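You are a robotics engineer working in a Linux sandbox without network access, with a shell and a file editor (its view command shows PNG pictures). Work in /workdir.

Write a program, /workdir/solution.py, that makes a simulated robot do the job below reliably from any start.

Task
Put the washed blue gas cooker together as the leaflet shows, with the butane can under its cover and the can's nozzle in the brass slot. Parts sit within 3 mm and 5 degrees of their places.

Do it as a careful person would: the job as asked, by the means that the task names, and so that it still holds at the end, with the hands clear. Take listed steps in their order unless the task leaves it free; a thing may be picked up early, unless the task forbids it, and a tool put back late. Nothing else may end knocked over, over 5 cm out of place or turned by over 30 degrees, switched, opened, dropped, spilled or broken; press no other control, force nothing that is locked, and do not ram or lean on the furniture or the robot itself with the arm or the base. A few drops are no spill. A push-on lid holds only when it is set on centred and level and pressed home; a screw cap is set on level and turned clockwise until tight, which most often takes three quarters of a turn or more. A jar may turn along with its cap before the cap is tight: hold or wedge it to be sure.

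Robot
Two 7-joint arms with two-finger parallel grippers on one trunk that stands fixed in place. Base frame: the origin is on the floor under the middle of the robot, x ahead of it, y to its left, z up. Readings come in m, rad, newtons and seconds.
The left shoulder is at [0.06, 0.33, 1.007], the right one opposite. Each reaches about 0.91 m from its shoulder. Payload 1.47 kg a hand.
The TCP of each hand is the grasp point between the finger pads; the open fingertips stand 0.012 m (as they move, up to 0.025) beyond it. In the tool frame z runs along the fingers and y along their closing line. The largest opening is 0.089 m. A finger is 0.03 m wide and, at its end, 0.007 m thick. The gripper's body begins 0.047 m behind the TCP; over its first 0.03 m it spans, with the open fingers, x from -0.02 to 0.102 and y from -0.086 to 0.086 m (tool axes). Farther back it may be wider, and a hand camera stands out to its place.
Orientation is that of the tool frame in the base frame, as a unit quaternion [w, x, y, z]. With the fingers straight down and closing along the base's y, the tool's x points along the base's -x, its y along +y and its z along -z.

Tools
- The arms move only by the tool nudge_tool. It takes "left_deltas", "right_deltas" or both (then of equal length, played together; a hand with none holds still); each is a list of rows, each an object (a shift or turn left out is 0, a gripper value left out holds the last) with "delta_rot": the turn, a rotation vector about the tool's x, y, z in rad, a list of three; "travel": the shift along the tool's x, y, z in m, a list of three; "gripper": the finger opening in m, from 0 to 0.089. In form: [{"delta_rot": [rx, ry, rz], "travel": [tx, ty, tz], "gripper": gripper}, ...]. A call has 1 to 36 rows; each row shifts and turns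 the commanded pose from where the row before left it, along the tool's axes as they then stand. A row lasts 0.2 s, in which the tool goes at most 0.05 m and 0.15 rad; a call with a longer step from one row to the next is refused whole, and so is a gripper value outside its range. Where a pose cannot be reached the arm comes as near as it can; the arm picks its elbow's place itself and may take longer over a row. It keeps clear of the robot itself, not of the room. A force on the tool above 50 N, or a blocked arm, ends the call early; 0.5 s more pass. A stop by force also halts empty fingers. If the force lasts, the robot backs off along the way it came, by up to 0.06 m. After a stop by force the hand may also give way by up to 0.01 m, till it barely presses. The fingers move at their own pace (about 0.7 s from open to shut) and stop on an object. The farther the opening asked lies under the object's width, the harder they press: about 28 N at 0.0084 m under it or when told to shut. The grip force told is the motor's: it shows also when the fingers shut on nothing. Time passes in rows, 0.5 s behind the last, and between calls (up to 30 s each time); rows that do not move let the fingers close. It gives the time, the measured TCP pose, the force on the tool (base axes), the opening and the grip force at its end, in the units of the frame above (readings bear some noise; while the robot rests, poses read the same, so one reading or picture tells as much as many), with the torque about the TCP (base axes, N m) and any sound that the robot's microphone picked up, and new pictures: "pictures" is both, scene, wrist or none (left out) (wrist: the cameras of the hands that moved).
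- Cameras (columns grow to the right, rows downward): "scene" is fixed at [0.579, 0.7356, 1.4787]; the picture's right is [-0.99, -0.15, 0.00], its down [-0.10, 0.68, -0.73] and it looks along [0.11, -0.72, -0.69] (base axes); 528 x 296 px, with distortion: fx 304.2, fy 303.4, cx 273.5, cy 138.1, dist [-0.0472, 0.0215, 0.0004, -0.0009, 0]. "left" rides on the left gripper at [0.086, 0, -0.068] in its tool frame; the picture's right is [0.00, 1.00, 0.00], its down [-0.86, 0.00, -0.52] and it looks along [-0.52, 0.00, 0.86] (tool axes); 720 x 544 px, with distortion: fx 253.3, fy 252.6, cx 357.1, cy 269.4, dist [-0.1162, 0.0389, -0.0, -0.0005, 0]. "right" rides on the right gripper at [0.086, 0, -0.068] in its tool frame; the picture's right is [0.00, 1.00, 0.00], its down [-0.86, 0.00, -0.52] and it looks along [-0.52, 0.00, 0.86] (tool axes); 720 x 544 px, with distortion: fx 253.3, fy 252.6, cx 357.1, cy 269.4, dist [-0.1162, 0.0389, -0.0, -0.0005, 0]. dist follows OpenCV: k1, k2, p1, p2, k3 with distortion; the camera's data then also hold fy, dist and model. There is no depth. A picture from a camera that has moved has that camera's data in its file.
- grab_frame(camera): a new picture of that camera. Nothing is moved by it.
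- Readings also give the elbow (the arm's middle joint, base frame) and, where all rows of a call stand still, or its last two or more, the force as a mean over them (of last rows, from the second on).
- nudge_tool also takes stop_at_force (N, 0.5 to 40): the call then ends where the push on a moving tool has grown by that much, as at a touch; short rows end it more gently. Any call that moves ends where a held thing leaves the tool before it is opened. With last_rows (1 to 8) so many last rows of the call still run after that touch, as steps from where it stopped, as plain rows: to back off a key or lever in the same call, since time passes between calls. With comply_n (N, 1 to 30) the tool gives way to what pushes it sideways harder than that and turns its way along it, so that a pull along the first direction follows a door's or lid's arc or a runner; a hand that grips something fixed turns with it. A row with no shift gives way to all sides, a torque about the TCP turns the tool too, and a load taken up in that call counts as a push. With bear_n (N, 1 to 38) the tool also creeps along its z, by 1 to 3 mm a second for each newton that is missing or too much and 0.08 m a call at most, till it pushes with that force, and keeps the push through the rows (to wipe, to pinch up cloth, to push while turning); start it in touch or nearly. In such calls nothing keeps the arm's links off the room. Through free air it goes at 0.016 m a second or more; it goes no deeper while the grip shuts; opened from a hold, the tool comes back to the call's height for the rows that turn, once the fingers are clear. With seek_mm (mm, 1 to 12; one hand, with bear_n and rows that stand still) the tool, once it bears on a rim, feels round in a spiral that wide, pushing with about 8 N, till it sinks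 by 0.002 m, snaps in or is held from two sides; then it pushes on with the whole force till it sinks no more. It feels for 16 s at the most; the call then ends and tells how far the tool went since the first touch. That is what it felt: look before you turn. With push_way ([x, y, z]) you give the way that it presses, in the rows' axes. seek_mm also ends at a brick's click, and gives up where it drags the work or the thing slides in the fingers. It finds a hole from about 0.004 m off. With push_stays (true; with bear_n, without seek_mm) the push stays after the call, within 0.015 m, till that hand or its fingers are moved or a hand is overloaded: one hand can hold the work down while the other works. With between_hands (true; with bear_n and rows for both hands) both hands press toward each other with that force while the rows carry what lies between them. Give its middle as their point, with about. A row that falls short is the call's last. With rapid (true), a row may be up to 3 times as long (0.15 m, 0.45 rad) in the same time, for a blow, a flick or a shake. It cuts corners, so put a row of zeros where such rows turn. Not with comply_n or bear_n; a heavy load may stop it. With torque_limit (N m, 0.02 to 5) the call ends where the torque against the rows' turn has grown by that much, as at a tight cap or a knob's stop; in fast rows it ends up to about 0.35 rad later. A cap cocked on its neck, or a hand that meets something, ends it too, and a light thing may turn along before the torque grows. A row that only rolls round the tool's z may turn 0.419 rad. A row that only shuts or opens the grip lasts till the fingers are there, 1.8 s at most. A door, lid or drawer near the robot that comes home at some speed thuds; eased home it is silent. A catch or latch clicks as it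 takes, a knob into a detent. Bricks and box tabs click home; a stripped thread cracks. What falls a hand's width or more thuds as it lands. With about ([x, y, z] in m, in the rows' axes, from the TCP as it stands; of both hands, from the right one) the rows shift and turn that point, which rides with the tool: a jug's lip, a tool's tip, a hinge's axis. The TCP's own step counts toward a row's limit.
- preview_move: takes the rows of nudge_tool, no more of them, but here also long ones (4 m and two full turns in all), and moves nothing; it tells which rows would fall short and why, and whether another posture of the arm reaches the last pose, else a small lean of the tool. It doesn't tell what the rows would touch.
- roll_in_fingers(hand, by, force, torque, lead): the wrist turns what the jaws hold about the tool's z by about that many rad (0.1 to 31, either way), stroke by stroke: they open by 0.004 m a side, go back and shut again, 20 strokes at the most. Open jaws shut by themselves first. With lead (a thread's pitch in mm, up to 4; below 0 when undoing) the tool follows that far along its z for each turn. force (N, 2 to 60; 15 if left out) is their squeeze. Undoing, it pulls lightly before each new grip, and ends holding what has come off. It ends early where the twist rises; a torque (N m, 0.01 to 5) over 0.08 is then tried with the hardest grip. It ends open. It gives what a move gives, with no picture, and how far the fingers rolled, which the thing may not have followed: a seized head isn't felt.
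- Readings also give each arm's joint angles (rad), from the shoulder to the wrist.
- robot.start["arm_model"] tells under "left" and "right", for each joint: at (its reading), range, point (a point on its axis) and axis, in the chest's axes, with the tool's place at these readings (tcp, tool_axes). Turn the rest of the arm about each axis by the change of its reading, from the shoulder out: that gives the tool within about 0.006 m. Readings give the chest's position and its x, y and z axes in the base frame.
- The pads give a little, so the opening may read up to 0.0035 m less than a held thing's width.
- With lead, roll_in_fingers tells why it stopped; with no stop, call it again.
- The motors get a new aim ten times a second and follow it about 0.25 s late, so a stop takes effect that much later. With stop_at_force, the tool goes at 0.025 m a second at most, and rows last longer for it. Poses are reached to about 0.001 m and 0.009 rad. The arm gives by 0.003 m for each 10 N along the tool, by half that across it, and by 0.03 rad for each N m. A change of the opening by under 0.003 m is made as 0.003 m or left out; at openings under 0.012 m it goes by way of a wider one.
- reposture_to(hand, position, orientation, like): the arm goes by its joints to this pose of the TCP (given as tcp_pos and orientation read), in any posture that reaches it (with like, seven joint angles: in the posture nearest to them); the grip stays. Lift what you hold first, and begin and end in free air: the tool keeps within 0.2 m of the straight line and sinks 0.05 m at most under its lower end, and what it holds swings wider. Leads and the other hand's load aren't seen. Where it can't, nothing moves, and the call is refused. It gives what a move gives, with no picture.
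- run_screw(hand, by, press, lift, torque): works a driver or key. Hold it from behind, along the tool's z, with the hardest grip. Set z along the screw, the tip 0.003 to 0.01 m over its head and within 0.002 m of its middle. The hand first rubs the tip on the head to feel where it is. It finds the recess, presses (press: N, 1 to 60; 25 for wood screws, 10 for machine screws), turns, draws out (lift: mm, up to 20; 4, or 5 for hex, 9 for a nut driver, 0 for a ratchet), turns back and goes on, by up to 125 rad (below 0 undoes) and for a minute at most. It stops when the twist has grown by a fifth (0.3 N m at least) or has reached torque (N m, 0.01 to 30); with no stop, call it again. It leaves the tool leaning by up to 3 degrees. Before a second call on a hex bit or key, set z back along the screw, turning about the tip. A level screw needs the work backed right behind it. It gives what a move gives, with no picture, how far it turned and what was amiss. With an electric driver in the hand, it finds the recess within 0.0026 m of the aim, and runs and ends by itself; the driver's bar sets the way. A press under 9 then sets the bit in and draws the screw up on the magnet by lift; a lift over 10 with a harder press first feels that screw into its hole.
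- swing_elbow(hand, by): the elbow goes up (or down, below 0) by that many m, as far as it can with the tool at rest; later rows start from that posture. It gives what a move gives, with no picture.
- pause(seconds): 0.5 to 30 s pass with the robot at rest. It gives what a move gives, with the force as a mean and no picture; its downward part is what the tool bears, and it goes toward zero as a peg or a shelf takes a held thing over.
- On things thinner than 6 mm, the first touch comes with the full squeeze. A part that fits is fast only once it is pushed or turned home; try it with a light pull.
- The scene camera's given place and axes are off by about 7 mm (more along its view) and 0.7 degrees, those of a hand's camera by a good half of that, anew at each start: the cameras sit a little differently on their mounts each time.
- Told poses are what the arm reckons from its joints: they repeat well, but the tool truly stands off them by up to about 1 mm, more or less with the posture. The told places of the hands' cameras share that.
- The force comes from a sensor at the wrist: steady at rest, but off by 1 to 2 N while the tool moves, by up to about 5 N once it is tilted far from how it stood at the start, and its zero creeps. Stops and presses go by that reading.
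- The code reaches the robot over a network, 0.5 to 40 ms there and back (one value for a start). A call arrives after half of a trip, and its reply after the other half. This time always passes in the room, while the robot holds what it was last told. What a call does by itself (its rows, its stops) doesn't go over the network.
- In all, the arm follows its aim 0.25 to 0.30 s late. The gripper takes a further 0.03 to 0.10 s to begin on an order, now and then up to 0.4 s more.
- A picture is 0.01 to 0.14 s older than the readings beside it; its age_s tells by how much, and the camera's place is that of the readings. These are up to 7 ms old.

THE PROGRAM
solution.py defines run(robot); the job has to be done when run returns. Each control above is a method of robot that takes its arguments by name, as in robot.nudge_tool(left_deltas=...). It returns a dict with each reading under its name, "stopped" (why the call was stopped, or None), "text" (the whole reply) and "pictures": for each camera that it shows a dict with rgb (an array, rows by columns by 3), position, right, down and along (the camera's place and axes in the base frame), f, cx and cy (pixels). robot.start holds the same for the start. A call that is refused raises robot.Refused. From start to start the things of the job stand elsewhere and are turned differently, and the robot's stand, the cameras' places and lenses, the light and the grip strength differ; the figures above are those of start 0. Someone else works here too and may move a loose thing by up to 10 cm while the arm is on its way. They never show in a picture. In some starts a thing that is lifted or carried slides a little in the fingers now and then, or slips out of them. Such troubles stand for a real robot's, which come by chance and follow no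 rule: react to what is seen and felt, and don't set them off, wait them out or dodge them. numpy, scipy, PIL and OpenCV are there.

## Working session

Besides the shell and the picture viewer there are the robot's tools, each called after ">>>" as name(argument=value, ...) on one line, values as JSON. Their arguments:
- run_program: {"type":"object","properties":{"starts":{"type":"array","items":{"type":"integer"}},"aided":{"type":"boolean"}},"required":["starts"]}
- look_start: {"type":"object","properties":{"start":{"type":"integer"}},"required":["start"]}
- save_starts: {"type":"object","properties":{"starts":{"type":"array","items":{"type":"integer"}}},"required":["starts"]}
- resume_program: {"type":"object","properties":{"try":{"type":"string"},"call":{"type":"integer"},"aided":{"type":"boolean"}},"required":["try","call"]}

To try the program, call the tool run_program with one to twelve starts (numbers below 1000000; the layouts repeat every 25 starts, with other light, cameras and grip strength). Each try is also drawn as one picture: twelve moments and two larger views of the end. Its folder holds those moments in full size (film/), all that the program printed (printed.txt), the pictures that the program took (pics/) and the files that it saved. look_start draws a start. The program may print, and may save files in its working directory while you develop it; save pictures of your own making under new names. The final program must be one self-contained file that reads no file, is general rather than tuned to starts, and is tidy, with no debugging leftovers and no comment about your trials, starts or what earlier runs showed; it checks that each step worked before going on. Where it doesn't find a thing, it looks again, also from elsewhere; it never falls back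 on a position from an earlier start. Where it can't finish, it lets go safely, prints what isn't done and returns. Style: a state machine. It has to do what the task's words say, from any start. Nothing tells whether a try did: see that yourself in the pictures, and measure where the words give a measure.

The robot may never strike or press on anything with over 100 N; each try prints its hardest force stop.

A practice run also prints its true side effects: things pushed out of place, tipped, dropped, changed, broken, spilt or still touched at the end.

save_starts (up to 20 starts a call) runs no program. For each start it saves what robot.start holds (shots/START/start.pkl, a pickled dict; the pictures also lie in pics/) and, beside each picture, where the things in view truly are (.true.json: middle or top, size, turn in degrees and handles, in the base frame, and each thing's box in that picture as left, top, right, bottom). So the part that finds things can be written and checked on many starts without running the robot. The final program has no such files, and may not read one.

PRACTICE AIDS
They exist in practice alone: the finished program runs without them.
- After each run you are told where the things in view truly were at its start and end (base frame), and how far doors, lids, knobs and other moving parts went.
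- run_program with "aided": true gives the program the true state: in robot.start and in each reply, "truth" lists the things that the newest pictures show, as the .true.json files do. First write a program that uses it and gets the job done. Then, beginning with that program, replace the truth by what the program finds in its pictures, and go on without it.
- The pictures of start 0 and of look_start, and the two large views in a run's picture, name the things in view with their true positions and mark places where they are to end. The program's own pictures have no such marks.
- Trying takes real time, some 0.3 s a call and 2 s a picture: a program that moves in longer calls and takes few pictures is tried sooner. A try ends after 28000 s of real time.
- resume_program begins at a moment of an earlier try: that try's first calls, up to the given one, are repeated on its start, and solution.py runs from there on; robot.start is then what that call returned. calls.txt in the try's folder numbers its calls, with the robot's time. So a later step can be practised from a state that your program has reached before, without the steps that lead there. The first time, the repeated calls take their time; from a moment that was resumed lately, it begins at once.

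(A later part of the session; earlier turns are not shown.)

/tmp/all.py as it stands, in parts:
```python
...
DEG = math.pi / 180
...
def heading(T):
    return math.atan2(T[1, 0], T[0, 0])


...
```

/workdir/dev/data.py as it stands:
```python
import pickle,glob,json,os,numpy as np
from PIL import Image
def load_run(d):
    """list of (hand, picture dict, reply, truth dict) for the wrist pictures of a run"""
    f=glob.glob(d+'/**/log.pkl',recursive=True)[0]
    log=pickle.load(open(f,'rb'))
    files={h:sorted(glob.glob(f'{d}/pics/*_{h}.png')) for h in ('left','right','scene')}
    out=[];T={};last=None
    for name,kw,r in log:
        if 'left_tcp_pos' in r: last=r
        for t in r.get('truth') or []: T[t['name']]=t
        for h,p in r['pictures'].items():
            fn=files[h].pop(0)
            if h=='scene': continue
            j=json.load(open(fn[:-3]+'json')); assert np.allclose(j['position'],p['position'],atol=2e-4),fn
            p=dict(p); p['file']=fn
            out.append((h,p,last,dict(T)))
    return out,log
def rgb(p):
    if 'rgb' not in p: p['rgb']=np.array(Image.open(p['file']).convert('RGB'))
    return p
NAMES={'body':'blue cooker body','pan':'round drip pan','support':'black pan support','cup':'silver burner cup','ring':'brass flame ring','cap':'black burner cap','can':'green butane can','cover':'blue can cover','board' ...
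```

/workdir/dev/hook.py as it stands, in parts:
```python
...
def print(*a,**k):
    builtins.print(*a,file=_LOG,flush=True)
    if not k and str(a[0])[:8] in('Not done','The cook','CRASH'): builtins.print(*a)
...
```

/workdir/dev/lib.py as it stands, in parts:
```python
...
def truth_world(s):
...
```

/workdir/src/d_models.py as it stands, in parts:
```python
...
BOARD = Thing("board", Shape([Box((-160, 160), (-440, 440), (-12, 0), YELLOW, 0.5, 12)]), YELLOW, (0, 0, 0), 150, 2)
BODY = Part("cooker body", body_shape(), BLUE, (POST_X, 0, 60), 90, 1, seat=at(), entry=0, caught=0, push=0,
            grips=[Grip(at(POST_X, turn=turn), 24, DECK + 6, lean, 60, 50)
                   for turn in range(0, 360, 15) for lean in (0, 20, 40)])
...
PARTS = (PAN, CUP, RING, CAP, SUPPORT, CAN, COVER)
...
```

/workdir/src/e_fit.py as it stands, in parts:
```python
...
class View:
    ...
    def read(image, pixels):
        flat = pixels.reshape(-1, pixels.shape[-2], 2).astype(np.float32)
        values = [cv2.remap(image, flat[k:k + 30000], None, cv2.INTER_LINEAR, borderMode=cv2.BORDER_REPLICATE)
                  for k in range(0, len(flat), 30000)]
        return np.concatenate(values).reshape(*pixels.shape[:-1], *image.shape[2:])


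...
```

>>> run_program(starts=[2012,2013,2014,2015,2016,2017,2018,2019,2020,2021,2022,2023])

```text
start 2012: the program ran to its end; ended at 534 s after 305 calls; force stops 0; side effects: none; picture: runs/030_start2012/film.png
truly, at the start (base frame, m): blue cooker body middle [0.614, -0.092, 0.793], turned 176.0 degrees; round drip pan middle [0.715, 0.191, 0.76], turned -3.0 degrees; black pan support middle [0.73, -0.295, 0.78], turned -90.0 degrees; silver burner cup middle [0.487, 0.105, 0.759], turned -63.0 degrees; brass flame ring middle [0.539, 0.227, 0.76], turned 87.0 degrees; black burner cap middle [0.562, 0.33, 0.759], turned -145.0 degrees; green butane can middle [0.507, -0.309, 0.82], turned 85.0 degrees; blue can cover middle [0.573, -0.417, 0.794], turned 86.0 degrees; yellow prep board middle [0.66, -0.06, 0.746], turned -90.0 degrees
truly, at the end (base frame, m): blue cooker body middle [0.614, -0.092, 0.793], turned 176.0 degrees; round drip pan middle [0.655, -0.103, 0.826], turned -102.0 degrees; black pan support middle [0.655, -0.104, 0.849], turned -94.0 degrees; silver burner cup middle [0.655, -0.104, 0.833], turned -94.0 degrees; brass flame ring middle [0.655, -0.103, 0.847], turned 78.0 degrees; black burner cap middle [0.654, -0.103, 0.857], turned 72.0 degrees; green butane can middle [0.526, -0.089, 0.81], turned 176.0 degrees; blue can cover middle [0.525, -0.095, 0.82], turned 176.0 degrees
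The drip pan is in place.
The silver cup is in place.
The brass ring is in place.
Setback in CARRY: the part has left the hand.
The black cap is in place.
The pan support is in place.
The butane can is in place.
The can cover is in place.
The cooker is put together.

start 2013: the program ran to its end; ended at 422 s after 229 calls; force stops 0; side effects: none; picture: runs/030_start2013/film.png
truly, at the start (base frame, m): blue cooker body middle [0.552, 0.092, 0.793], turned -90.0 degrees; round drip pan middle [0.636, 0.327, 0.76], turned -90.0 degrees; black pan support middle [0.631, -0.143, 0.78], turned -90.0 degrees; silver burner cup middle [0.407, 0.321, 0.764], turned -100.0 degrees; brass flame ring middle [0.462, 0.447, 0.76], turned 19.0 degrees; black burner cap middle [0.564, 0.461, 0.759], turned 91.0 degrees; green butane can middle [0.438, -0.147, 0.82], turned 166.0 degrees; blue can cover middle [0.459, -0.286, 0.794], turned 3.0 degrees; yellow prep board middle [0.561, 0.092, 0.746], turned -90.0 degrees
truly, at the end (base frame, m): blue cooker body middle [0.552, 0.092, 0.793], turned -90.0 degrees; round drip pan middle [0.562, 0.134, 0.826], turned -92.0 degrees; black pan support middle [0.561, 0.134, 0.849], turned 0.0 degrees; silver burner cup middle [0.561, 0.134, 0.833], turned -98.0 degrees; brass flame ring middle [0.561, 0.134, 0.847], turned 24.0 degrees; black burner cap middle [0.561, 0.135, 0.857], turned 98.0 degrees; green butane can middle [0.556, 0.003, 0.81], turned 90.0 degrees; blue can cover middle [0.561, 0.004, 0.82], turned 90.0 degrees
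The drip pan is in place.
The silver cup is in place.
The brass ring is in place.
The black cap is in place.
The pan support is in place.
The butane can is in place.
The can cover is in place.
The cooker is put together.

start 2014: the program ran to its end; ended at 495 s after 271 calls; force stops 0; side effects: none; picture: runs/030_start2014/film.png
truly, at the start (base frame, m): blue cooker body middle [0.651, -0.01, 0.793], turned -90.0 degrees; round drip pan middle [0.735, 0.225, 0.76], turned -90.0 degrees; black pan support middle [0.705, -0.228, 0.78], turned 0.0 degrees; silver burner cup middle [0.479, 0.25, 0.761], turned 158.0 degrees; brass flame ring middle [0.576, 0.321, 0.76], turned -165.0 degrees; black burner cap middle [0.612, 0.439, 0.755], turned -122.0 degrees; green butane can middle [0.539, -0.243, 0.82], turned -140.0 degrees; blue can cover middle [0.569, -0.418, 0.794], turned 157.0 degrees
truly, at the end (base frame, m): blue cooker body middle [0.651, -0.01, 0.793], turned -90.0 degrees; round drip pan middle [0.66, 0.032, 0.826], turned -84.0 degrees; black pan support middle [0.659, 0.032, 0.849], turned 90.0 degrees; silver burner cup middle [0.66, 0.032, 0.833], turned 79.0 degrees; brass flame ring middle [0.66, 0.033, 0.847], turned -159.0 degrees; black burner cap middle [0.661, 0.033, 0.857], turned -103.0 degrees; blue can cover middle [0.66, -0.098, 0.82], turned -90.0 degrees
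The drip pan is in place.
The silver cup is in place.
The brass ring is in place.
The black cap is in place.
The pan support is in place.
The butane can is in place.
The can cover is in place.
The cooker is put together.

start 2015: the program ran to its end; ended at 682 s after 354 calls; force stops 0; side effects: none; picture: runs/030_start2015/film.png
truly, at the start (base frame, m): blue cooker body middle [0.554, 0.043, 0.794], turned -14.0 degrees; round drip pan middle [0.675, 0.282, 0.76], turned -89.0 degrees; black pan support middle [0.679, -0.188, 0.78], turned -89.0 degrees; silver burner cup middle [0.452, 0.291, 0.764], turned 159.0 degrees; brass flame ring middle [0.49, 0.467, 0.76], turned -30.0 degrees; black burner cap middle [0.617, 0.408, 0.759], turned 65.0 degrees; green butane can middle [0.462, -0.163, 0.82], turned -105.0 degrees; blue can cover middle [0.619, -0.345, 0.794], turned -67.0 degrees; yellow prep board middle [0.605, 0.045, 0.746], turned -89.0 degrees
truly, at the end (base frame, m): blue cooker body middle [0.555, 0.044, 0.793], turned -14.0 degrees; round drip pan middle [0.516, 0.063, 0.826], turned -92.0 degrees; black pan support middle [0.516, 0.062, 0.849], turned -104.0 degrees; silver burner cup middle [0.516, 0.064, 0.833], turned 134.0 degrees; brass flame ring middle [0.516, 0.064, 0.847], turned -31.0 degrees; black burner cap middle [0.516, 0.064, 0.857], turned 65.0 degrees; blue can cover middle [0.643, 0.03, 0.82], turned 166.0 degrees
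The drip pan is in place.
Setback in LIFT: the part has left the hand.
The silver cup is in place.
The brass ring is in place.
The black cap is in place.
The pan support is in place.
The butane can is in place.
The can cover is in place.
The cooker is put together.

start 2016: the program ran to its end; ended at 566 s after 316 calls; force stops 0; side effects: none; picture: runs/030_start2016/film.png
truly, at the start (base frame, m): blue cooker body middle [0.642, -0.026, 0.793], turned 87.0 degrees; round drip pan middle [0.785, 0.225, 0.76], turned -90.0 degrees; black pan support middle [0.78, -0.245, 0.78], turned -90.0 degrees; silver burner cup middle [0.578, 0.427, 0.764], turned -174.0 degrees; brass flame ring middle [0.597, 0.26, 0.76], turned -21.0 degrees; black burner cap middle [0.705, 0.392, 0.759], turned 102.0 degrees; green butane can middle [0.584, -0.219, 0.82], turned -176.0 degrees; blue can cover middle [0.683, -0.404, 0.794], turned -92.0 degrees; yellow prep board middle [0.71, -0.01, 0.746], turned -90.0 degrees
truly, at the end (base frame, m): blue cooker body middle [0.642, -0.026, 0.793], turned 88.0 degrees; round drip pan middle [0.632, -0.068, 0.826], turned -84.0 degrees; black pan support middle [0.631, -0.068, 0.849], turned -92.0 degrees; silver burner cup middle [0.632, -0.068, 0.833], turned -143.0 degrees; brass flame ring middle [0.632, -0.067, 0.847], turned 77.0 degrees; black burner cap middle [0.632, -0.067, 0.857], turned 91.0 degrees; green butane can middle [0.643, 0.063, 0.81], turned 88.0 degrees; blue can cover middle [0.636, 0.062, 0.82], turned -92.0 degrees
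The drip pan is in place.
The silver cup is in place.
Setback in LIFT: the part has left the hand.
The brass ring is in place.
The black cap is in place.
Setback in CARRY: the part has left the hand.
The pan support is in place.
The butane can is in place.
The can cover is in place.
The cooker is put together.

start 2017: the program ran to its end; ended at 450 s after 261 calls; force stops 0; side effects: none; picture: runs/030_start2017/film.png
truly, at the start (base frame, m): blue cooker body middle [0.686, -0.038, 0.793], turned -180.0 degrees; round drip pan middle [0.793, 0.189, 0.76], turned -93.0 degrees; black pan support middle [0.776, -0.251, 0.78], turned -91.0 degrees; silver burner cup middle [0.552, 0.178, 0.764], turned 80.0 degrees; brass flame ring middle [0.626, 0.256, 0.76], turned -91.0 degrees; black burner cap middle [0.676, 0.382, 0.759], turned 69.0 degrees; green butane can middle [0.656, -0.257, 0.82], turned -67.0 degrees; blue can cover middle [0.731, -0.416, 0.794], turned -66.0 degrees
truly, at the end (base frame, m): blue cooker body middle [0.686, -0.038, 0.793], turned -180.0 degrees; round drip pan middle [0.729, -0.047, 0.826], turned -144.0 degrees; black pan support middle [0.728, -0.046, 0.849], turned 0.0 degrees; silver burner cup middle [0.728, -0.047, 0.833], turned 78.0 degrees; brass flame ring middle [0.729, -0.047, 0.847], turned 161.0 degrees; black burner cap middle [0.729, -0.047, 0.857], turned 110.0 degrees; green butane can middle [0.599, -0.042, 0.81], turned 0.0 degrees; blue can cover middle [0.598, -0.048, 0.82], turned 1.0 degrees
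The drip pan is in place.
The silver cup is in place.
The brass ring is in place.
The black cap is in place.
The pan support is in place.
The butane can is in place.
The can cover is in place.
The cooker is put together.

start 2018: the program ran to its end; ended at 530 s after 304 calls; force stops 0; side effects: none; picture: runs/030_start2018/film.png
truly, at the start (base frame, m): blue cooker body middle [0.643, -0.062, 0.793], turned -90.0 degrees; round drip pan middle [0.728, 0.173, 0.76], turned -90.0 degrees; black pan support middle [0.721, -0.297, 0.78], turned -90.0 degrees; silver burner cup middle [0.497, 0.158, 0.764], turned 167.0 degrees; brass flame ring middle [0.568, 0.208, 0.76], turned -90.0 degrees; black burner cap middle [0.609, 0.288, 0.759], turned 75.0 degrees; green butane can middle [0.558, -0.293, 0.82], turned -4.0 degrees; blue can cover middle [0.578, -0.453, 0.794], turned -75.0 degrees; yellow prep board middle [0.652, -0.062, 0.746], turned -90.0 degrees
truly, at the end (base frame, m): blue cooker body middle [0.643, -0.062, 0.793], turned -90.0 degrees; round drip pan middle [0.652, -0.02, 0.826], turned -94.0 degrees; black pan support middle [0.653, -0.02, 0.849], turned -90.0 degrees; silver burner cup middle [0.652, -0.02, 0.833], turned 175.0 degrees; brass flame ring middle [0.652, -0.02, 0.847], turned -36.0 degrees; black burner cap middle [0.651, -0.02, 0.857], turned 143.0 degrees; green butane can middle [0.648, -0.15, 0.81], turned -90.0 degrees; blue can cover middle [0.652, -0.15, 0.82], turned 90.0 degrees
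The drip pan is in place.
The silver cup is in place.
Setback in LIFT: the part has left the hand.
The brass ring is in place.
The black cap is in place.
The pan support is in place.
The butane can is in place.
The can cover is in place.
The cooker is put together.

start 2019: the program ran to its end; ended at 485 s after 285 calls; force stops 0; side effects: none; picture: runs/030_start2019/film.png
truly, at the start (base frame, m): blue cooker body middle [0.684, 0.098, 0.793], turned -92.0 degrees; round drip pan middle [0.777, 0.329, 0.76], turned -92.0 degrees; black pan support middle [0.753, -0.14, 0.78], turned -92.0 degrees; silver burner cup middle [0.587, 0.29, 0.764], turned 51.0 degrees; brass flame ring middle [0.618, 0.37, 0.76], turned -92.0 degrees; black burner cap middle [0.634, 0.476, 0.759], turned 52.0 degrees; green butane can middle [0.625, -0.098, 0.82], turned -150.0 degrees; blue can cover middle [0.732, -0.303, 0.794], turned -71.0 degrees
truly, at the end (base frame, m): blue cooker body middle [0.684, 0.098, 0.793], turned -92.0 degrees; round drip pan middle [0.695, 0.138, 0.826], turned -89.0 degrees; black pan support middle [0.695, 0.14, 0.849], turned -92.0 degrees; silver burner cup middle [0.695, 0.139, 0.833], turned 57.0 degrees; brass flame ring middle [0.695, 0.139, 0.847], turned -86.0 degrees; black burner cap middle [0.695, 0.139, 0.857], turned 45.0 degrees; blue can cover middle [0.689, 0.01, 0.82], turned -92.0 degrees
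The drip pan is in place.
The silver cup is in place.
The brass ring is in place.
The black cap is in place.
The pan support is in place.
The butane can is in place.
The can cover is in place.
The cooker is put together.

start 2020: the program ran to its end; ended at 576 s after 322 calls; force stops 0; side effects: none; picture: runs/030_start2020/film.png
truly, at the start (base frame, m): blue cooker body middle [0.602, -0.011, 0.793], turned -90.0 degrees; round drip pan middle [0.672, 0.233, 0.76], turned 120.0 degrees; black pan support middle [0.681, -0.246, 0.78], turned -90.0 degrees; silver burner cup middle [0.511, 0.177, 0.764], turned 1.0 degrees; brass flame ring middle [0.511, 0.269, 0.76], turned 16.0 degrees; black burner cap middle [0.543, 0.445, 0.75], turned -12.0 degrees; green butane can middle [0.497, -0.248, 0.82], turned -26.0 degrees; blue can cover middle [0.634, -0.371, 0.794], turned 92.0 degrees; yellow prep board middle [0.611, -0.011, 0.746], turned -90.0 degrees
truly, at the end (base frame, m): blue cooker body middle [0.602, -0.011, 0.793], turned -90.0 degrees; round drip pan middle [0.611, 0.032, 0.826], turned 119.0 degrees; black pan support middle [0.611, 0.033, 0.849], turned -90.0 degrees; silver burner cup middle [0.611, 0.032, 0.833], turned 5.0 degrees; brass flame ring middle [0.611, 0.032, 0.847], turned 17.0 degrees; black burner cap middle [0.611, 0.032, 0.857], turned -2.0 degrees; blue can cover middle [0.611, -0.098, 0.82], turned 90.0 degrees
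The drip pan is in place.
The silver cup is in place.
The brass ring is in place.
Setback in LIFT: the part has left the hand.
The black cap is in place.
The pan support is in place.
The butane can is in place.
Setback in LIFT: the part has left the hand.
The can cover is in place.
The cooker is put together.

start 2021: the program ran to its end; ended at 494 s after 276 calls; force stops 0; side effects: none; picture: runs/030_start2021/film.png
truly, at the start (base frame, m): blue cooker body middle [0.55, -0.059, 0.793], turned -90.0 degrees; round drip pan middle [0.636, 0.176, 0.76], turned -90.0 degrees; black pan support middle [0.627, -0.294, 0.78], turned -90.0 degrees; silver burner cup middle [0.38, 0.052, 0.761], turned -115.0 degrees; brass flame ring middle [0.493, 0.393, 0.756], turned -87.0 degrees; black burner cap middle [0.507, 0.262, 0.759], turned -33.0 degrees; green butane can middle [0.413, -0.26, 0.82], turned -10.0 degrees; blue can cover middle [0.482, -0.422, 0.794], turned -7.0 degrees; yellow prep board middle [0.559, -0.059, 0.746], turned -90.0 degrees
truly, at the end (base frame, m): blue cooker body middle [0.55, -0.059, 0.793], turned -90.0 degrees; round drip pan middle [0.56, -0.018, 0.826], turned -87.0 degrees; black pan support middle [0.56, -0.017, 0.849], turned -90.0 degrees; silver burner cup middle [0.56, -0.017, 0.833], turned -124.0 degrees; brass flame ring middle [0.56, -0.016, 0.847], turned -102.0 degrees; black burner cap middle [0.56, -0.016, 0.857], turned -32.0 degrees; green butane can middle [0.554, -0.146, 0.81], turned -90.0 degrees; blue can cover middle [0.559, -0.147, 0.82], turned 90.0 degrees
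The drip pan is in place.
The silver cup is in place.
The brass ring is in place.
The black cap is in place.
The pan support is in place.
The butane can is in place.
The can cover is in place.
The cooker is put together.

start 2022: the program ran to its end; ended at 523 s after 305 calls; force stops 0; side effects: none; picture: runs/030_start2022/film.png
truly, at the start (base frame, m): blue cooker body middle [0.602, -0.074, 0.793], turned -90.0 degrees; round drip pan middle [0.686, 0.161, 0.76], turned -90.0 degrees; black pan support middle [0.681, -0.309, 0.78], turned -90.0 degrees; silver burner cup middle [0.436, 0.129, 0.758], turned -150.0 degrees; brass flame ring middle [0.542, 0.287, 0.76], turned 11.0 degrees; black burner cap middle [0.68, 0.289, 0.759], turned 81.0 degrees; green butane can middle [0.474, -0.26, 0.82], turned -74.0 degrees; blue can cover middle [0.495, -0.453, 0.794], turned 96.0 degrees; yellow prep board middle [0.611, -0.074, 0.746], turned -90.0 degrees
truly, at the end (base frame, m): blue cooker body middle [0.602, -0.074, 0.793], turned -90.0 degrees; round drip pan middle [0.61, -0.033, 0.826], turned -85.0 degrees; black pan support middle [0.611, -0.031, 0.849], turned -89.0 degrees; silver burner cup middle [0.611, -0.032, 0.833], turned -168.0 degrees; brass flame ring middle [0.611, -0.033, 0.847], turned 9.0 degrees; black burner cap middle [0.611, -0.033, 0.857], turned 81.0 degrees; blue can cover middle [0.611, -0.162, 0.82], turned 90.0 degrees
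The drip pan is in place.
The silver cup is in place.
The brass ring is in place.
The black cap is in place.
The pan support is in place.
The butane can is in place.
The can cover is in place.
The cooker is put together.

start 2023: the program ran to its end; ended at 460 s after 258 calls; force stops 0; side effects: none; picture: runs/030_start2023/film.png
truly, at the start (base frame, m): blue cooker body middle [0.601, -0.11, 0.793], turned -90.0 degrees; round drip pan middle [0.685, 0.125, 0.76], turned -90.0 degrees; black pan support middle [0.68, -0.345, 0.78], turned -90.0 degrees; silver burner cup middle [0.472, 0.068, 0.764], turned 15.0 degrees; brass flame ring middle [0.493, 0.168, 0.76], turned -173.0 degrees; black burner cap middle [0.513, 0.304, 0.759], turned -1.0 degrees; green butane can middle [0.515, -0.355, 0.82], turned 179.0 degrees; blue can cover middle [0.516, -0.501, 0.794], turned 66.0 degrees; yellow prep board middle [0.61, -0.11, 0.746], turned -90.0 degrees
truly, at the end (base frame, m): blue cooker body middle [0.601, -0.11, 0.793], turned -90.0 degrees; round drip pan middle [0.609, -0.068, 0.826], turned -98.0 degrees; black pan support middle [0.611, -0.068, 0.849], turned -90.0 degrees; silver burner cup middle [0.61, -0.068, 0.833], turned 11.0 degrees; brass flame ring middle [0.609, -0.068, 0.847], turned 178.0 degrees; black burner cap middle [0.609, -0.068, 0.857], turned 72.0 degrees; green butane can middle [0.606, -0.199, 0.81], turned 90.0 degrees; blue can cover middle [0.61, -0.198, 0.82], turned 90.0 degrees
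The drip pan is in place.
The silver cup is in place.
The brass ring is in place.
The black cap is in place.
The pan support is in place.
The butane can is in place.
The can cover is in place.
The cooker is put together.
```

View /workdir/start0/pics/000_scene.png

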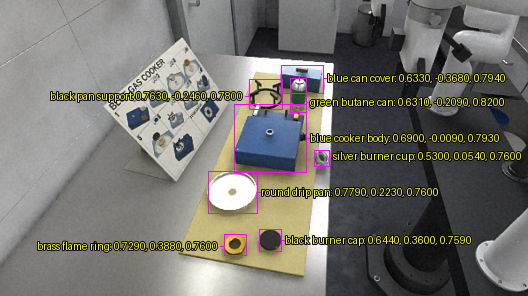

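View /workdir/runs/030_start2016/film.png

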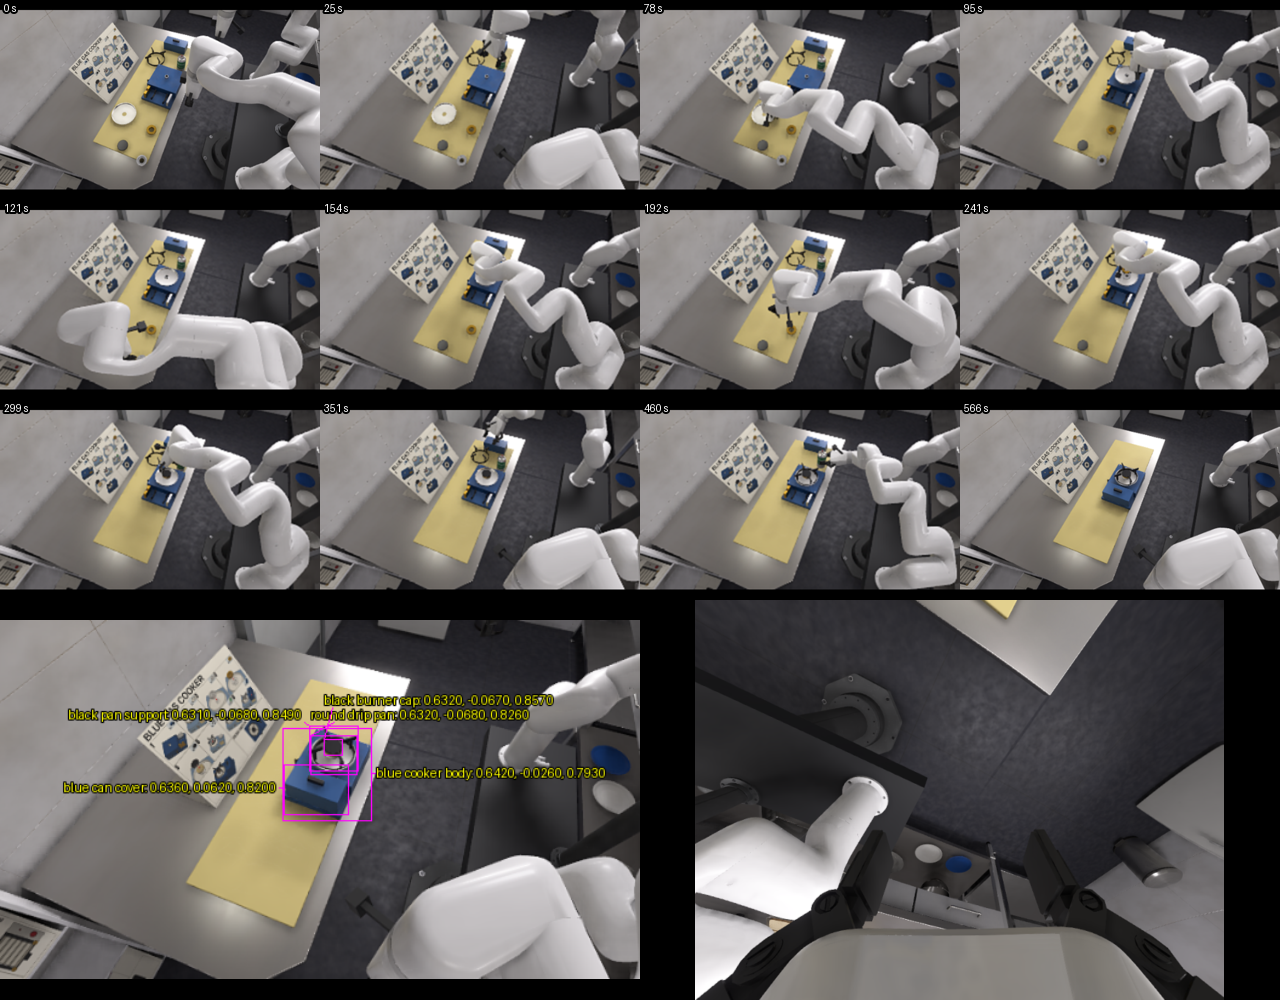

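```bash
cd /workdir && ls -lt dev | head -70 && ls shots | wc -l
```

```text
total 212
-rw-r--r-- 1 agent agent  553 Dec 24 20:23 hv.py
-rw-r--r-- 1 agent agent 4601 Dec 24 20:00 hook.py
-rw-r--r-- 1 agent agent  690 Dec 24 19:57 po.py
-rw-r--r-- 1 agent agent  543 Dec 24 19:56 jt.py
-rw-r--r-- 1 agent agent 1492 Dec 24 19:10 exp_cover.py
-rw-r--r-- 1 agent agent 1152 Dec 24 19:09 cv.py
-rw-r--r-- 1 agent agent 1130 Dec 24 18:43 pr1.py
-rw-r--r-- 1 agent agent 1391 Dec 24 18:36 probe.py
-rw-r--r-- 1 agent agent  993 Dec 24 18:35 p4.py
-rw-r--r-- 1 agent agent 1096 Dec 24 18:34 ex.py
-rw-r--r-- 1 agent agent 1730 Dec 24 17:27 brief.py
-rw-r--r-- 1 agent agent 1002 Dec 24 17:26 u1.py
-rw-r--r-- 1 agent agent  532 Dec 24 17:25 b1.py
-rw-r--r-- 1 agent agent  832 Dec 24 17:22 var2.py
-rw-r--r-- 1 agent agent  270 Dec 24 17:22 var1.py
-rw-r--r-- 1 agent agent  646 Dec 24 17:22 t1.py
-rw-r--r-- 1 agent agent  513 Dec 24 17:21 hs.py
-rw-r--r-- 1 agent agent  879 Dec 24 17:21 h2.py
-rw-r--r-- 1 agent agent 1702 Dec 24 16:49 ed.py
-rw-r--r-- 1 agent agent 1624 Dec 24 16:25 rv.py
-rw-r--r-- 1 agent agent  640 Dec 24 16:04 p3.py
-rw-r--r-- 1 agent agent 1202 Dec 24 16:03 lib.py
-rw-r--r-- 1 agent agent 1066 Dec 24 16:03 p2.py
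-rw-r--r-- 1 agent agent  782 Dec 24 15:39 calls.py
-rwxr-xr-x 1 agent agent  170 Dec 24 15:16 build.sh
-rw-r--r-- 1 agent agent  747 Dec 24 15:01 f3.py
-rw-r--r-- 1 agent agent 1529 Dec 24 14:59 f1.py
-rw-r--r-- 1 agent agent  246 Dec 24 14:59 sub.py
-rw-r--r-- 1 agent agent 1385 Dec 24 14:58 f2.py
-rwxr-xr-x 1 agent agent  234 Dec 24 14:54 par.sh
-rw-r--r-- 1 agent agent  734 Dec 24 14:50 s1.py
-rw-r--r-- 1 agent agent  799 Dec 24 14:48 p1.py
-rw-r--r-- 1 agent agent 4428 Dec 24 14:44 joint.pkl
-rw-r--r-- 1 agent agent  596 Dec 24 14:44 m4.py
-rw-r--r-- 1 agent agent 3588 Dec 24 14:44 pm.py
-rw-r--r-- 1 agent agent  917 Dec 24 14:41 h1.py
-rw-r--r-- 1 agent agent 1183 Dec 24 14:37 e3.py
-rw-r--r-- 1 agent agent  754 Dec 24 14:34 m3.py
-rw-r--r-- 1 agent agent 4279 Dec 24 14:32 m2.py
-rw-r--r-- 1 agent agent  857 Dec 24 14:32 m1.py
-rw-r--r-- 1 agent agent 1440 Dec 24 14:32 env.py
-rw-r--r-- 1 agent agent 3272 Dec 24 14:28 ba.py
-rw-r--r-- 1 agent agent 1179 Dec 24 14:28 data.py
-rw-r--r-- 1 agent agent 1806 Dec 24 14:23 e2.py
-rw-r--r-- 1 agent agent 1697 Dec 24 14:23 x2.py
-rw-r--r-- 1 agent agent  780 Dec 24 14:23 rec.py
-rw-r--r-- 1 agent agent 1015 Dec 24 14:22 t_kin.py
-rw-r--r-- 1 agent agent 1798 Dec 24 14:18 e1.py
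-rw-r--r-- 1 agent agent  674 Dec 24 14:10 mont.py
-rw-r--r-- 1 agent agent 2501 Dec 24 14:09 xlib.py
145
```

```bash
cd /workdir && for f in p1 p2 p3 p4 lib env; do echo "=== $f"; cat dev/$f.py; done; cat dev/par.sh; ls shots/0 shots/0/pics; cat shots/0/pics/*scene*.true.json | head -c 900
```

```text
=== p1
exec(open('dev/lib.py').read())
print({p.name:len(p.grips) for p in PARTS})
for s in map(int,sys.argv[1:]):
    st=start_of(s); pl=Planner({h:Chain(st,h) for h in ('left','right')}); W=truth_world(s); out=[];t0=time.time()
    for p in PARTS:
        if p in W.poses:
            tr=pl.transfer(W,p)
            if tr: out.append(f"{p.name[-5:]}:{tr.hand[0]}{tr.cost:.1f}/{angle_between(-tr.pick[:3,2],Z)/DEG:.0f}")
            else:
                pk=[pl.picks(W,h,p,p.grips)[1].min() for h in pl.chains]; pp=[pl.places(W,h,p,p.grips,None)[1].min() for h in pl.chains]
                out.append(f"{p.name[-5:]}:NONE pick{np.round(pk,1)} put{np.round(pp,1)}")
        W=W.with_part(p,W.seat(p),True)
    print(s,round(heading(W.poses[BODY])/DEG),' '.join(out),f'{time.time()-t0:.0f}s',flush=True)
=== p2
exec(open('dev/lib.py').read())
for s in map(int,sys.argv[1:]):
    st=start_of(s); pl=Planner({h:Chain(st,h) for h in ('left','right')}); W=truth_world(s); t0=time.time()
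    c=[pl.seat_cost(W,p) for p in PARTS]
    print(s,round(heading(W.poses[BODY])/DEG),(W.poses[BODY][:2,3]),np.round(c,1),f'{time.time()-t0:.0f}s',flush=True)
    bad=[p for p,x in zip(PARTS,c) if x>3.5]
    if bad:
        t0=time.time(); d=pl.drag(W,bad,1.2) or pl.drag(W,bad,2.5); print('   drag',d and (d.hand,round(d.cost,1),d.spot[:2,3]-W.poses[BODY][:2,3]),f'{time.time()-t0:.0f}s')
        if d: W=W.with_part(BODY,d.spot)
    out=[]
    for p in PARTS:
        if p in W.poses:
            g=pl.grasps(W,p); tr=pl.transfer(W,g)
            if tr: out.append(f"{p.name[-3:]}:{tr.hand[0]}{tr.cost:.1f}")
            else:
                t0=time.time(); r=pl.relay(W,p,g); out.append(f"{p.name[-3:]}:RELAY {r and (r.hand,round(r.cost,1),r.spot[:3,3],r.spot[:3,2])} from {W.poses[p][:2,3]} {time.time()-t0:.0f}s")
        W=W.with_part(p,W.seat(p),True)
    print('     ',' '.join(out))
=== p3
exec(open('dev/lib.py').read())
for s in map(int,sys.argv[1:]):
    st=start_of(s); pl=Planner({h:Chain(st,h) for h in ('left','right')}); W=truth_world(s)
    for p in PARTS:
        if p.back_grips and p in W.poses:
            T=pose([*W.poses[p][:2,3],0],rot(X*math.pi)); T=shifted(T,Z*(0.752-lowest(p,T))); t0=time.time()
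            w=W.with_part(p,T); g=pl.turn_over(w,p,()); m=g and pl.meeting(w,g,inverse(g.grip.tool))
            print(s,p.name,g and (g.hand,round(g.cost,1)),m and (m[0][:3,3],m[0][:3,2],m[0][:3,0],round(m[1].cost-5*m[0][2,3],1),m[1].pick[:3,2]),f'{time.time()-t0:.0f}s')
        W=W.with_part(p,W.seat(p),True)
=== p4
exec(open('dev/rv.py').read())
for d in sys.argv[1:]:
    R=Run(d); n=max(k for k in R.pics if R.state(k)=='INSPECT'); W=R.world(n); W.set_seated(PARTS[:5])
    start=R.log[0][2]; P=Planner({h:Chain(start,h) for h in('left','right')})
    gs=P.grasps(W,CAN)
    for h in ('left','right'):
        t=P.transfer(W,[g for g in gs if g.hand==h])
        if t:
            ch=P.chains[h]; q=ch.postures([t.pick@pose(-STANDOFF*Z)])[0]; pts=ch.forward(q)[3][0]
            print(d[-7:],h,f'{t.cost:.1f}','tcp',t.pick[:3,3],'z',t.pick[:3,2],'x',t.pick[:3,0],'elbow',pts[3],'wrist',pts[5])
        else: print(h,None,min([g.cost for g in gs if g.hand==h],default=None))
    r=R.log[-1][2] if 'right_elbow' in R.log[-1][2] else [l[2] for l in R.log if 'right_elbow' in l[2]][-1]
    print('  parked right',P.chains['right'].forward(np.array([r['right_joint angles']]))[3][0][[0,3,5,6]].ravel(),r['right_tcp_pos'], told_pose(r,'right')[:3,0])
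    print([l[2] for l in R.log if l[0]=='preview_move'][-1])
=== lib
import sys,time,os; sys.path.insert(0,'dev')
os.environ.setdefault('OMP_NUM_THREADS','1'); os.environ.setdefault('OPENBLAS_NUM_THREADS','1')
from data import *
for f in sorted(glob.glob('src/*.py')): exec(compile(open(f).read(),f,'exec'))
np.set_printoptions(precision=3,suppress=True,linewidth=170)
exec(open('dev/env.py').read().split("linewidth=170)\n")[1])
KEY={'body':BODY,'pan':PAN,'cup':CUP,'ring':RING,'cap':CAP,'support':SUPPORT,'can':CAN,'cover':COVER,'board':BOARD}
def truth_world(s):
    T={}
    for f in glob.glob(f'shots/{s}/pics/*.true.json'):
        for t in json.load(open(f))['things']: T[t['name']]=t
    W=World()
    for k,th in KEY.items():
        t=T.get(NAMES[k])
        if t is None or k=='board': continue
        W.poses[th]=tpose(k,t)
        if k in('cup','ring','cap') and t['tilt']>5:
            R=rot(Y*-t['tilt']*DEG); W.poses[th]=pose(np.array(t['centre'])-R@Z*t['size'][2]/2,R)
    b=T.get(NAMES['board']); xy=b['centre'][:2] if b else {1:(.71,.09),6:(.66,.04),9:(.66,-.06),17:(.71,-.01)}.get(s,W.poses[BODY][:2,3])
    W.poses[BOARD]=pose([*xy,0.752]); W.stance=W.poses[BODY]
    return W
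def start_of(s): return pickle.load(open(f'shots/{s}/start.pkl','rb'))
=== env
import sys,time; sys.path.insert(0,'dev')
from data import *
for f in ('src/a_geom.py','src/b_kin.py','src/c_shapes.py','dev/pm.py','src/e_fit.py'): exec(compile(open(f).read(),f,'exec'))
np.set_printoptions(precision=2,suppress=True,linewidth=170)
def draw(view,items,centre=None,half=100,out=500,others=()):
    px=[]
    for sh,T in items:
        t=Trace(view,sh,T,others)
        if len(t.points): px.append((t.place(T)[1],t.outline))
    if centre is None:
        allp=np.vstack([p for p,o in px]) if px else np.array([[360,270.]])
        centre=(allp.min(0)+allp.max(0))/2; half=max(np.ptp(allp,axis=0).max()/2+8,20)
    s=out/(2*half); M=np.array([[s,0,(half-centre[0])*s],[0,s,(half-centre[1])*s]])
    im=cv2.warpAffine(np.clip(view.image,0,255).astype(np.uint8),M,(out,out),flags=cv2.INTER_CUBIC)
    for p,o in px:
        for q,oo in zip(p@M[:,:2].T+M[:,2],o): cv2.circle(im,(int(q[0]*16),int(q[1]*16)),20,(255,0,0) if oo else (0,255,0),-1,cv2.LINE_AA,4)
    return im
def sheet(ims,cols,fn='v/a.png'):
    h,w=ims[0].shape[:2]; W=np.zeros((h*((len(ims)+cols-1)//cols),w*cols,3),np.uint8)
    for k,i in enumerate(ims): W[h*(k//cols):h*(k//cols+1),w*(k%cols):w*(k%cols+1)]=i
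    Image.fromarray(W).save(fn)
def tpose(name,t):
    if name=='body': return pose([*t['centre'][:2],t['centre'][2]-0.0413],rot(Z*t['yaw']*DEG))@pose([0,0.009,0])
    return pose([*t['centre'][:2],t['centre'][2]-t['size'][2]/2],rot(Z*t['yaw']*DEG))
#!/bin/bash
# usage: par.sh script args...   (splits the args over two processes)
s=$1; shift; n=$(( ($#+1)/2 ))
python3 $s "${@:1:$n}" > /tmp/a.txt 2>&1 & python3 $s "${@:$((n+1))}" > /tmp/b.txt 2>&1; wait; cat /tmp/a.txt /tmp/b.txt
shots/0:
pics
start.pkl

shots/0/pics:
000_left.json
000_left.png
000_left.true.json
000_right.json
000_right.png
000_right.true.json
000_scene.json
000_scene.png
000_scene.true.json
{"time_s": 0.0, "things": [{"name": "blue cooker body", "centre": [0.69, -0.009, 0.793], "size": [0.26, 0.208, 0.083], "yaw": -91.0, "tilt": 0, "foot_top_z": [0.752, 0.835], "box": [234, 104, 306, 172]}, {"name": "round drip pan", "centre": [0.779, 0.223, 0.76], "size": [0.141, 0.141, 0.016], "yaw": -91.0, "tilt": 0, "foot_top_z": [0.752, 0.768], "box": [208, 171, 257, 213]}, {"name": "black pan support", "centre": [0.763, -0.246, 0.78], "size": [0.131, 0.131, 0.057], "yaw": -91.0, "tilt": 0, "foot_top_z": [0.752, 0.809], "box": [249, 79, 282, 109]}, {"name": "silver burner cup", "centre": [0.53, 0.054, 0.76], "size": [0.052, 0.052, 0.024], "yaw": 78.0, "tilt": 35, "foot_top_z": [0.732, 0.788], "box": [314, 150, 329, 166]}, {"name": "brass flame ring", "centre": [0.729, 0.388, 0.76], "size": [0.054, 0.054, 0.017], "yaw": 160.0, "tilt": 0, "foot_top_z": [0.752, 0.769], "box": [224, 234, 2
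```

```bash
cd /workdir && cat > dev/lay.py <<'E'
exec(open('dev/lib.py').read())
BOARDS={0:(.70,-.01),1:(.71,.09),4:(.71,-.01),6:(.684,.052),9:(.66,-.06),10:(.656,.004),14:(.66,-.01),17:(.706,-.017)}
for s in range(25):
    W=truth_world(s); b=np.array(BOARDS.get(s,W.poses[BOARD][:2,3]))
    print(s,b,'body',W.poses[BODY][:2,3]-b,round(heading(W.poses[BODY])/DEG),*[f"{p.name[-3:]}{((W.poses[p][:2,3]-b)*1000).round().astype(int)}" for p in PARTS if p in W.poses])
E
python dev/lay.py
```

```text
0 [ 0.7  -0.01] body [-0.001  0.001] -91 pan[ 79 233] cup[-163   64] ing[ 29 398] cap[-56 370] ort[  63 -236] can[ -69 -199] ver[ -67 -358]
1 [0.71 0.09] body [0.029 0.036] 2 pan[ 75 235] cup[-170  308] ing[  0 421] cap[-115  456] ort[  44 -209] can[-126 -207] ver[  11 -406]
2 [ 0.61 -0.06] body [-0.057  0.011] -6 pan[ 52 239] cup[-159  215] ing[ -7 395] cap[-97 305] ort[  70 -235] can[-103 -245] ver[  -7 -405]
3 [ 0.602 -0.021] body [-0. -0.] -91 pan[ 78 234] cup[-153  188] ing[-69 338] cap[-75 452] ort[  68 -236] can[-150 -225] ver[ -24 -370]
4 [ 0.71 -0.01] body [-0.04   0.018] 88 pan[ 75 235] cup[-157  368] ing[-49 274] cap[-57 393] ort[  70 -235] can[ -45 -177] ver[ -20 -410]
5 [ 0.66 -0.11] body [0. 0.] -90 pan[ 75 235] cup[-157   29] ing[-122  264] cap[ 59 380] ort[  82 -233] can[-157  -55] ver[ -93 -350]
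6 [0.684 0.052] body [-0.009 -0.013] 1 pan[ 84 235] cup[-129  195] ing[-31 296] cap[-77 388] ort[  70 -235] can[-105 -227] ver[  74 -404]
7 [ 0.61 -0.01] body [0. 0.] -90 pan[ 42 230] cup[-171  167] ing[ 13 402] cap[-73 431] ort[  70 -235] can[ -79 -217] ver[-109 -384]
8 [ 0.66 -0.06] body [0. 0.] -90 pan[ 75 235] cup[-85 180] ing[-110  278] cap[-112  393] ort[  70 -235] can[ -94 -180] ver[  56 -403]
9 [ 0.66 -0.06] body [-0.034  0.   ] 22 pan[ 75 235] cup[-130  266] ing[-127  455] cap[-17 373] ort[  70 -235] can[-138 -208] ver[  26 -408]
10 [0.656 0.004] body [-0. -0.] -91 pan[ 78 234] cup[-158  374] ing[-115  282] cap[-49 427] ort[  66 -236] can[-129 -205] ver[  17 -408]
11 [ 0.654 -0.056] body [-0. -0.] -91 pan[ 79 234] cup[-148  263] ing[-88 418] cap[ 18 368] ort[  67 -236] can[-158 -212] ver[-119 -347]
12 [ 0.66 -0.06] body [-0.047 -0.041] 176 pan[ 55 251] cup[-167  165] ing[-121  287] cap[-98 390] ort[  70 -235] can[-153 -249] ver[ -87 -357]
13 [0.561 0.092] body [0. 0.] -90 pan[ 75 235] cup[-154  229] ing[-99 355] cap[  3 369] ort[  70 -235] can[-123 -239] ver[-102 -378]
14 [ 0.66 -0.01] body [0. 0.] -90 pan[ 75 235] cup[-171  260] ing[-84 331] cap[-44 449] ort[  45 -218] can[-121 -233] ver[ -91 -408]
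15 [0.605 0.045] body [-0.049  0.007] -14 pan[ 70 237] cup[-153  246] ing[-115  422] cap[ 12 363] ort[  74 -233] can[-143 -208] ver[  14 -390]
16 [ 0.71 -0.01] body [-0.077 -0.016] 87 pan[ 75 235] cup[-132  437] ing[-113  270] cap[ -5 402] ort[  70 -235] can[-126 -209] ver[ -27 -394]
17 [ 0.706 -0.017] body [-0.02 -0.03] -180 pan[ 87 206] cup[-154  195] ing[-80 273] cap[-30 399] ort[  70 -234] can[ -50 -240] ver[  25 -399]
18 [ 0.652 -0.062] body [0. 0.] -90 pan[ 76 235] cup[-155  220] ing[-84 270] cap[-43 350] ort[  69 -235] can[ -94 -231] ver[ -74 -391]
19 [0.693 0.098] body [0. 0.] -92 pan[ 84 231] cup[-106  192] ing[-75 272] cap[-59 378] ort[  60 -238] can[ -68 -196] ver[  39 -401]
20 [ 0.611 -0.011] body [0. 0.] -90 pan[ 61 244] cup[-100  188] ing[-100  280] cap[-67 456] ort[  70 -235] can[-114 -237] ver[  23 -360]
21 [ 0.559 -0.059] body [0. 0.] -90 pan[ 77 235] cup[-169  111] ing[-62 452] cap[-52 321] ort[  68 -235] can[-146 -201] ver[ -77 -363]
22 [ 0.611 -0.074] body [0. 0.] -90 pan[ 75 235] cup[-170  203] ing[-69 361] cap[ 69 363] ort[  70 -235] can[-137 -186] ver[-116 -379]
23 [ 0.61 -0.11] body [0. 0.] -90 pan[ 75 235] cup[-138  178] ing[-117  278] cap[-97 414] ort[  70 -235] can[ -95 -245] ver[ -94 -391]
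24 [ 0.66 -0.06] body [0. 0.] -90 pan[ 75 235] cup[-159  253] ing[-128  416] cap[-23 400] ort[  70 -235] can[ -98 -219] ver[-129 -377]
```

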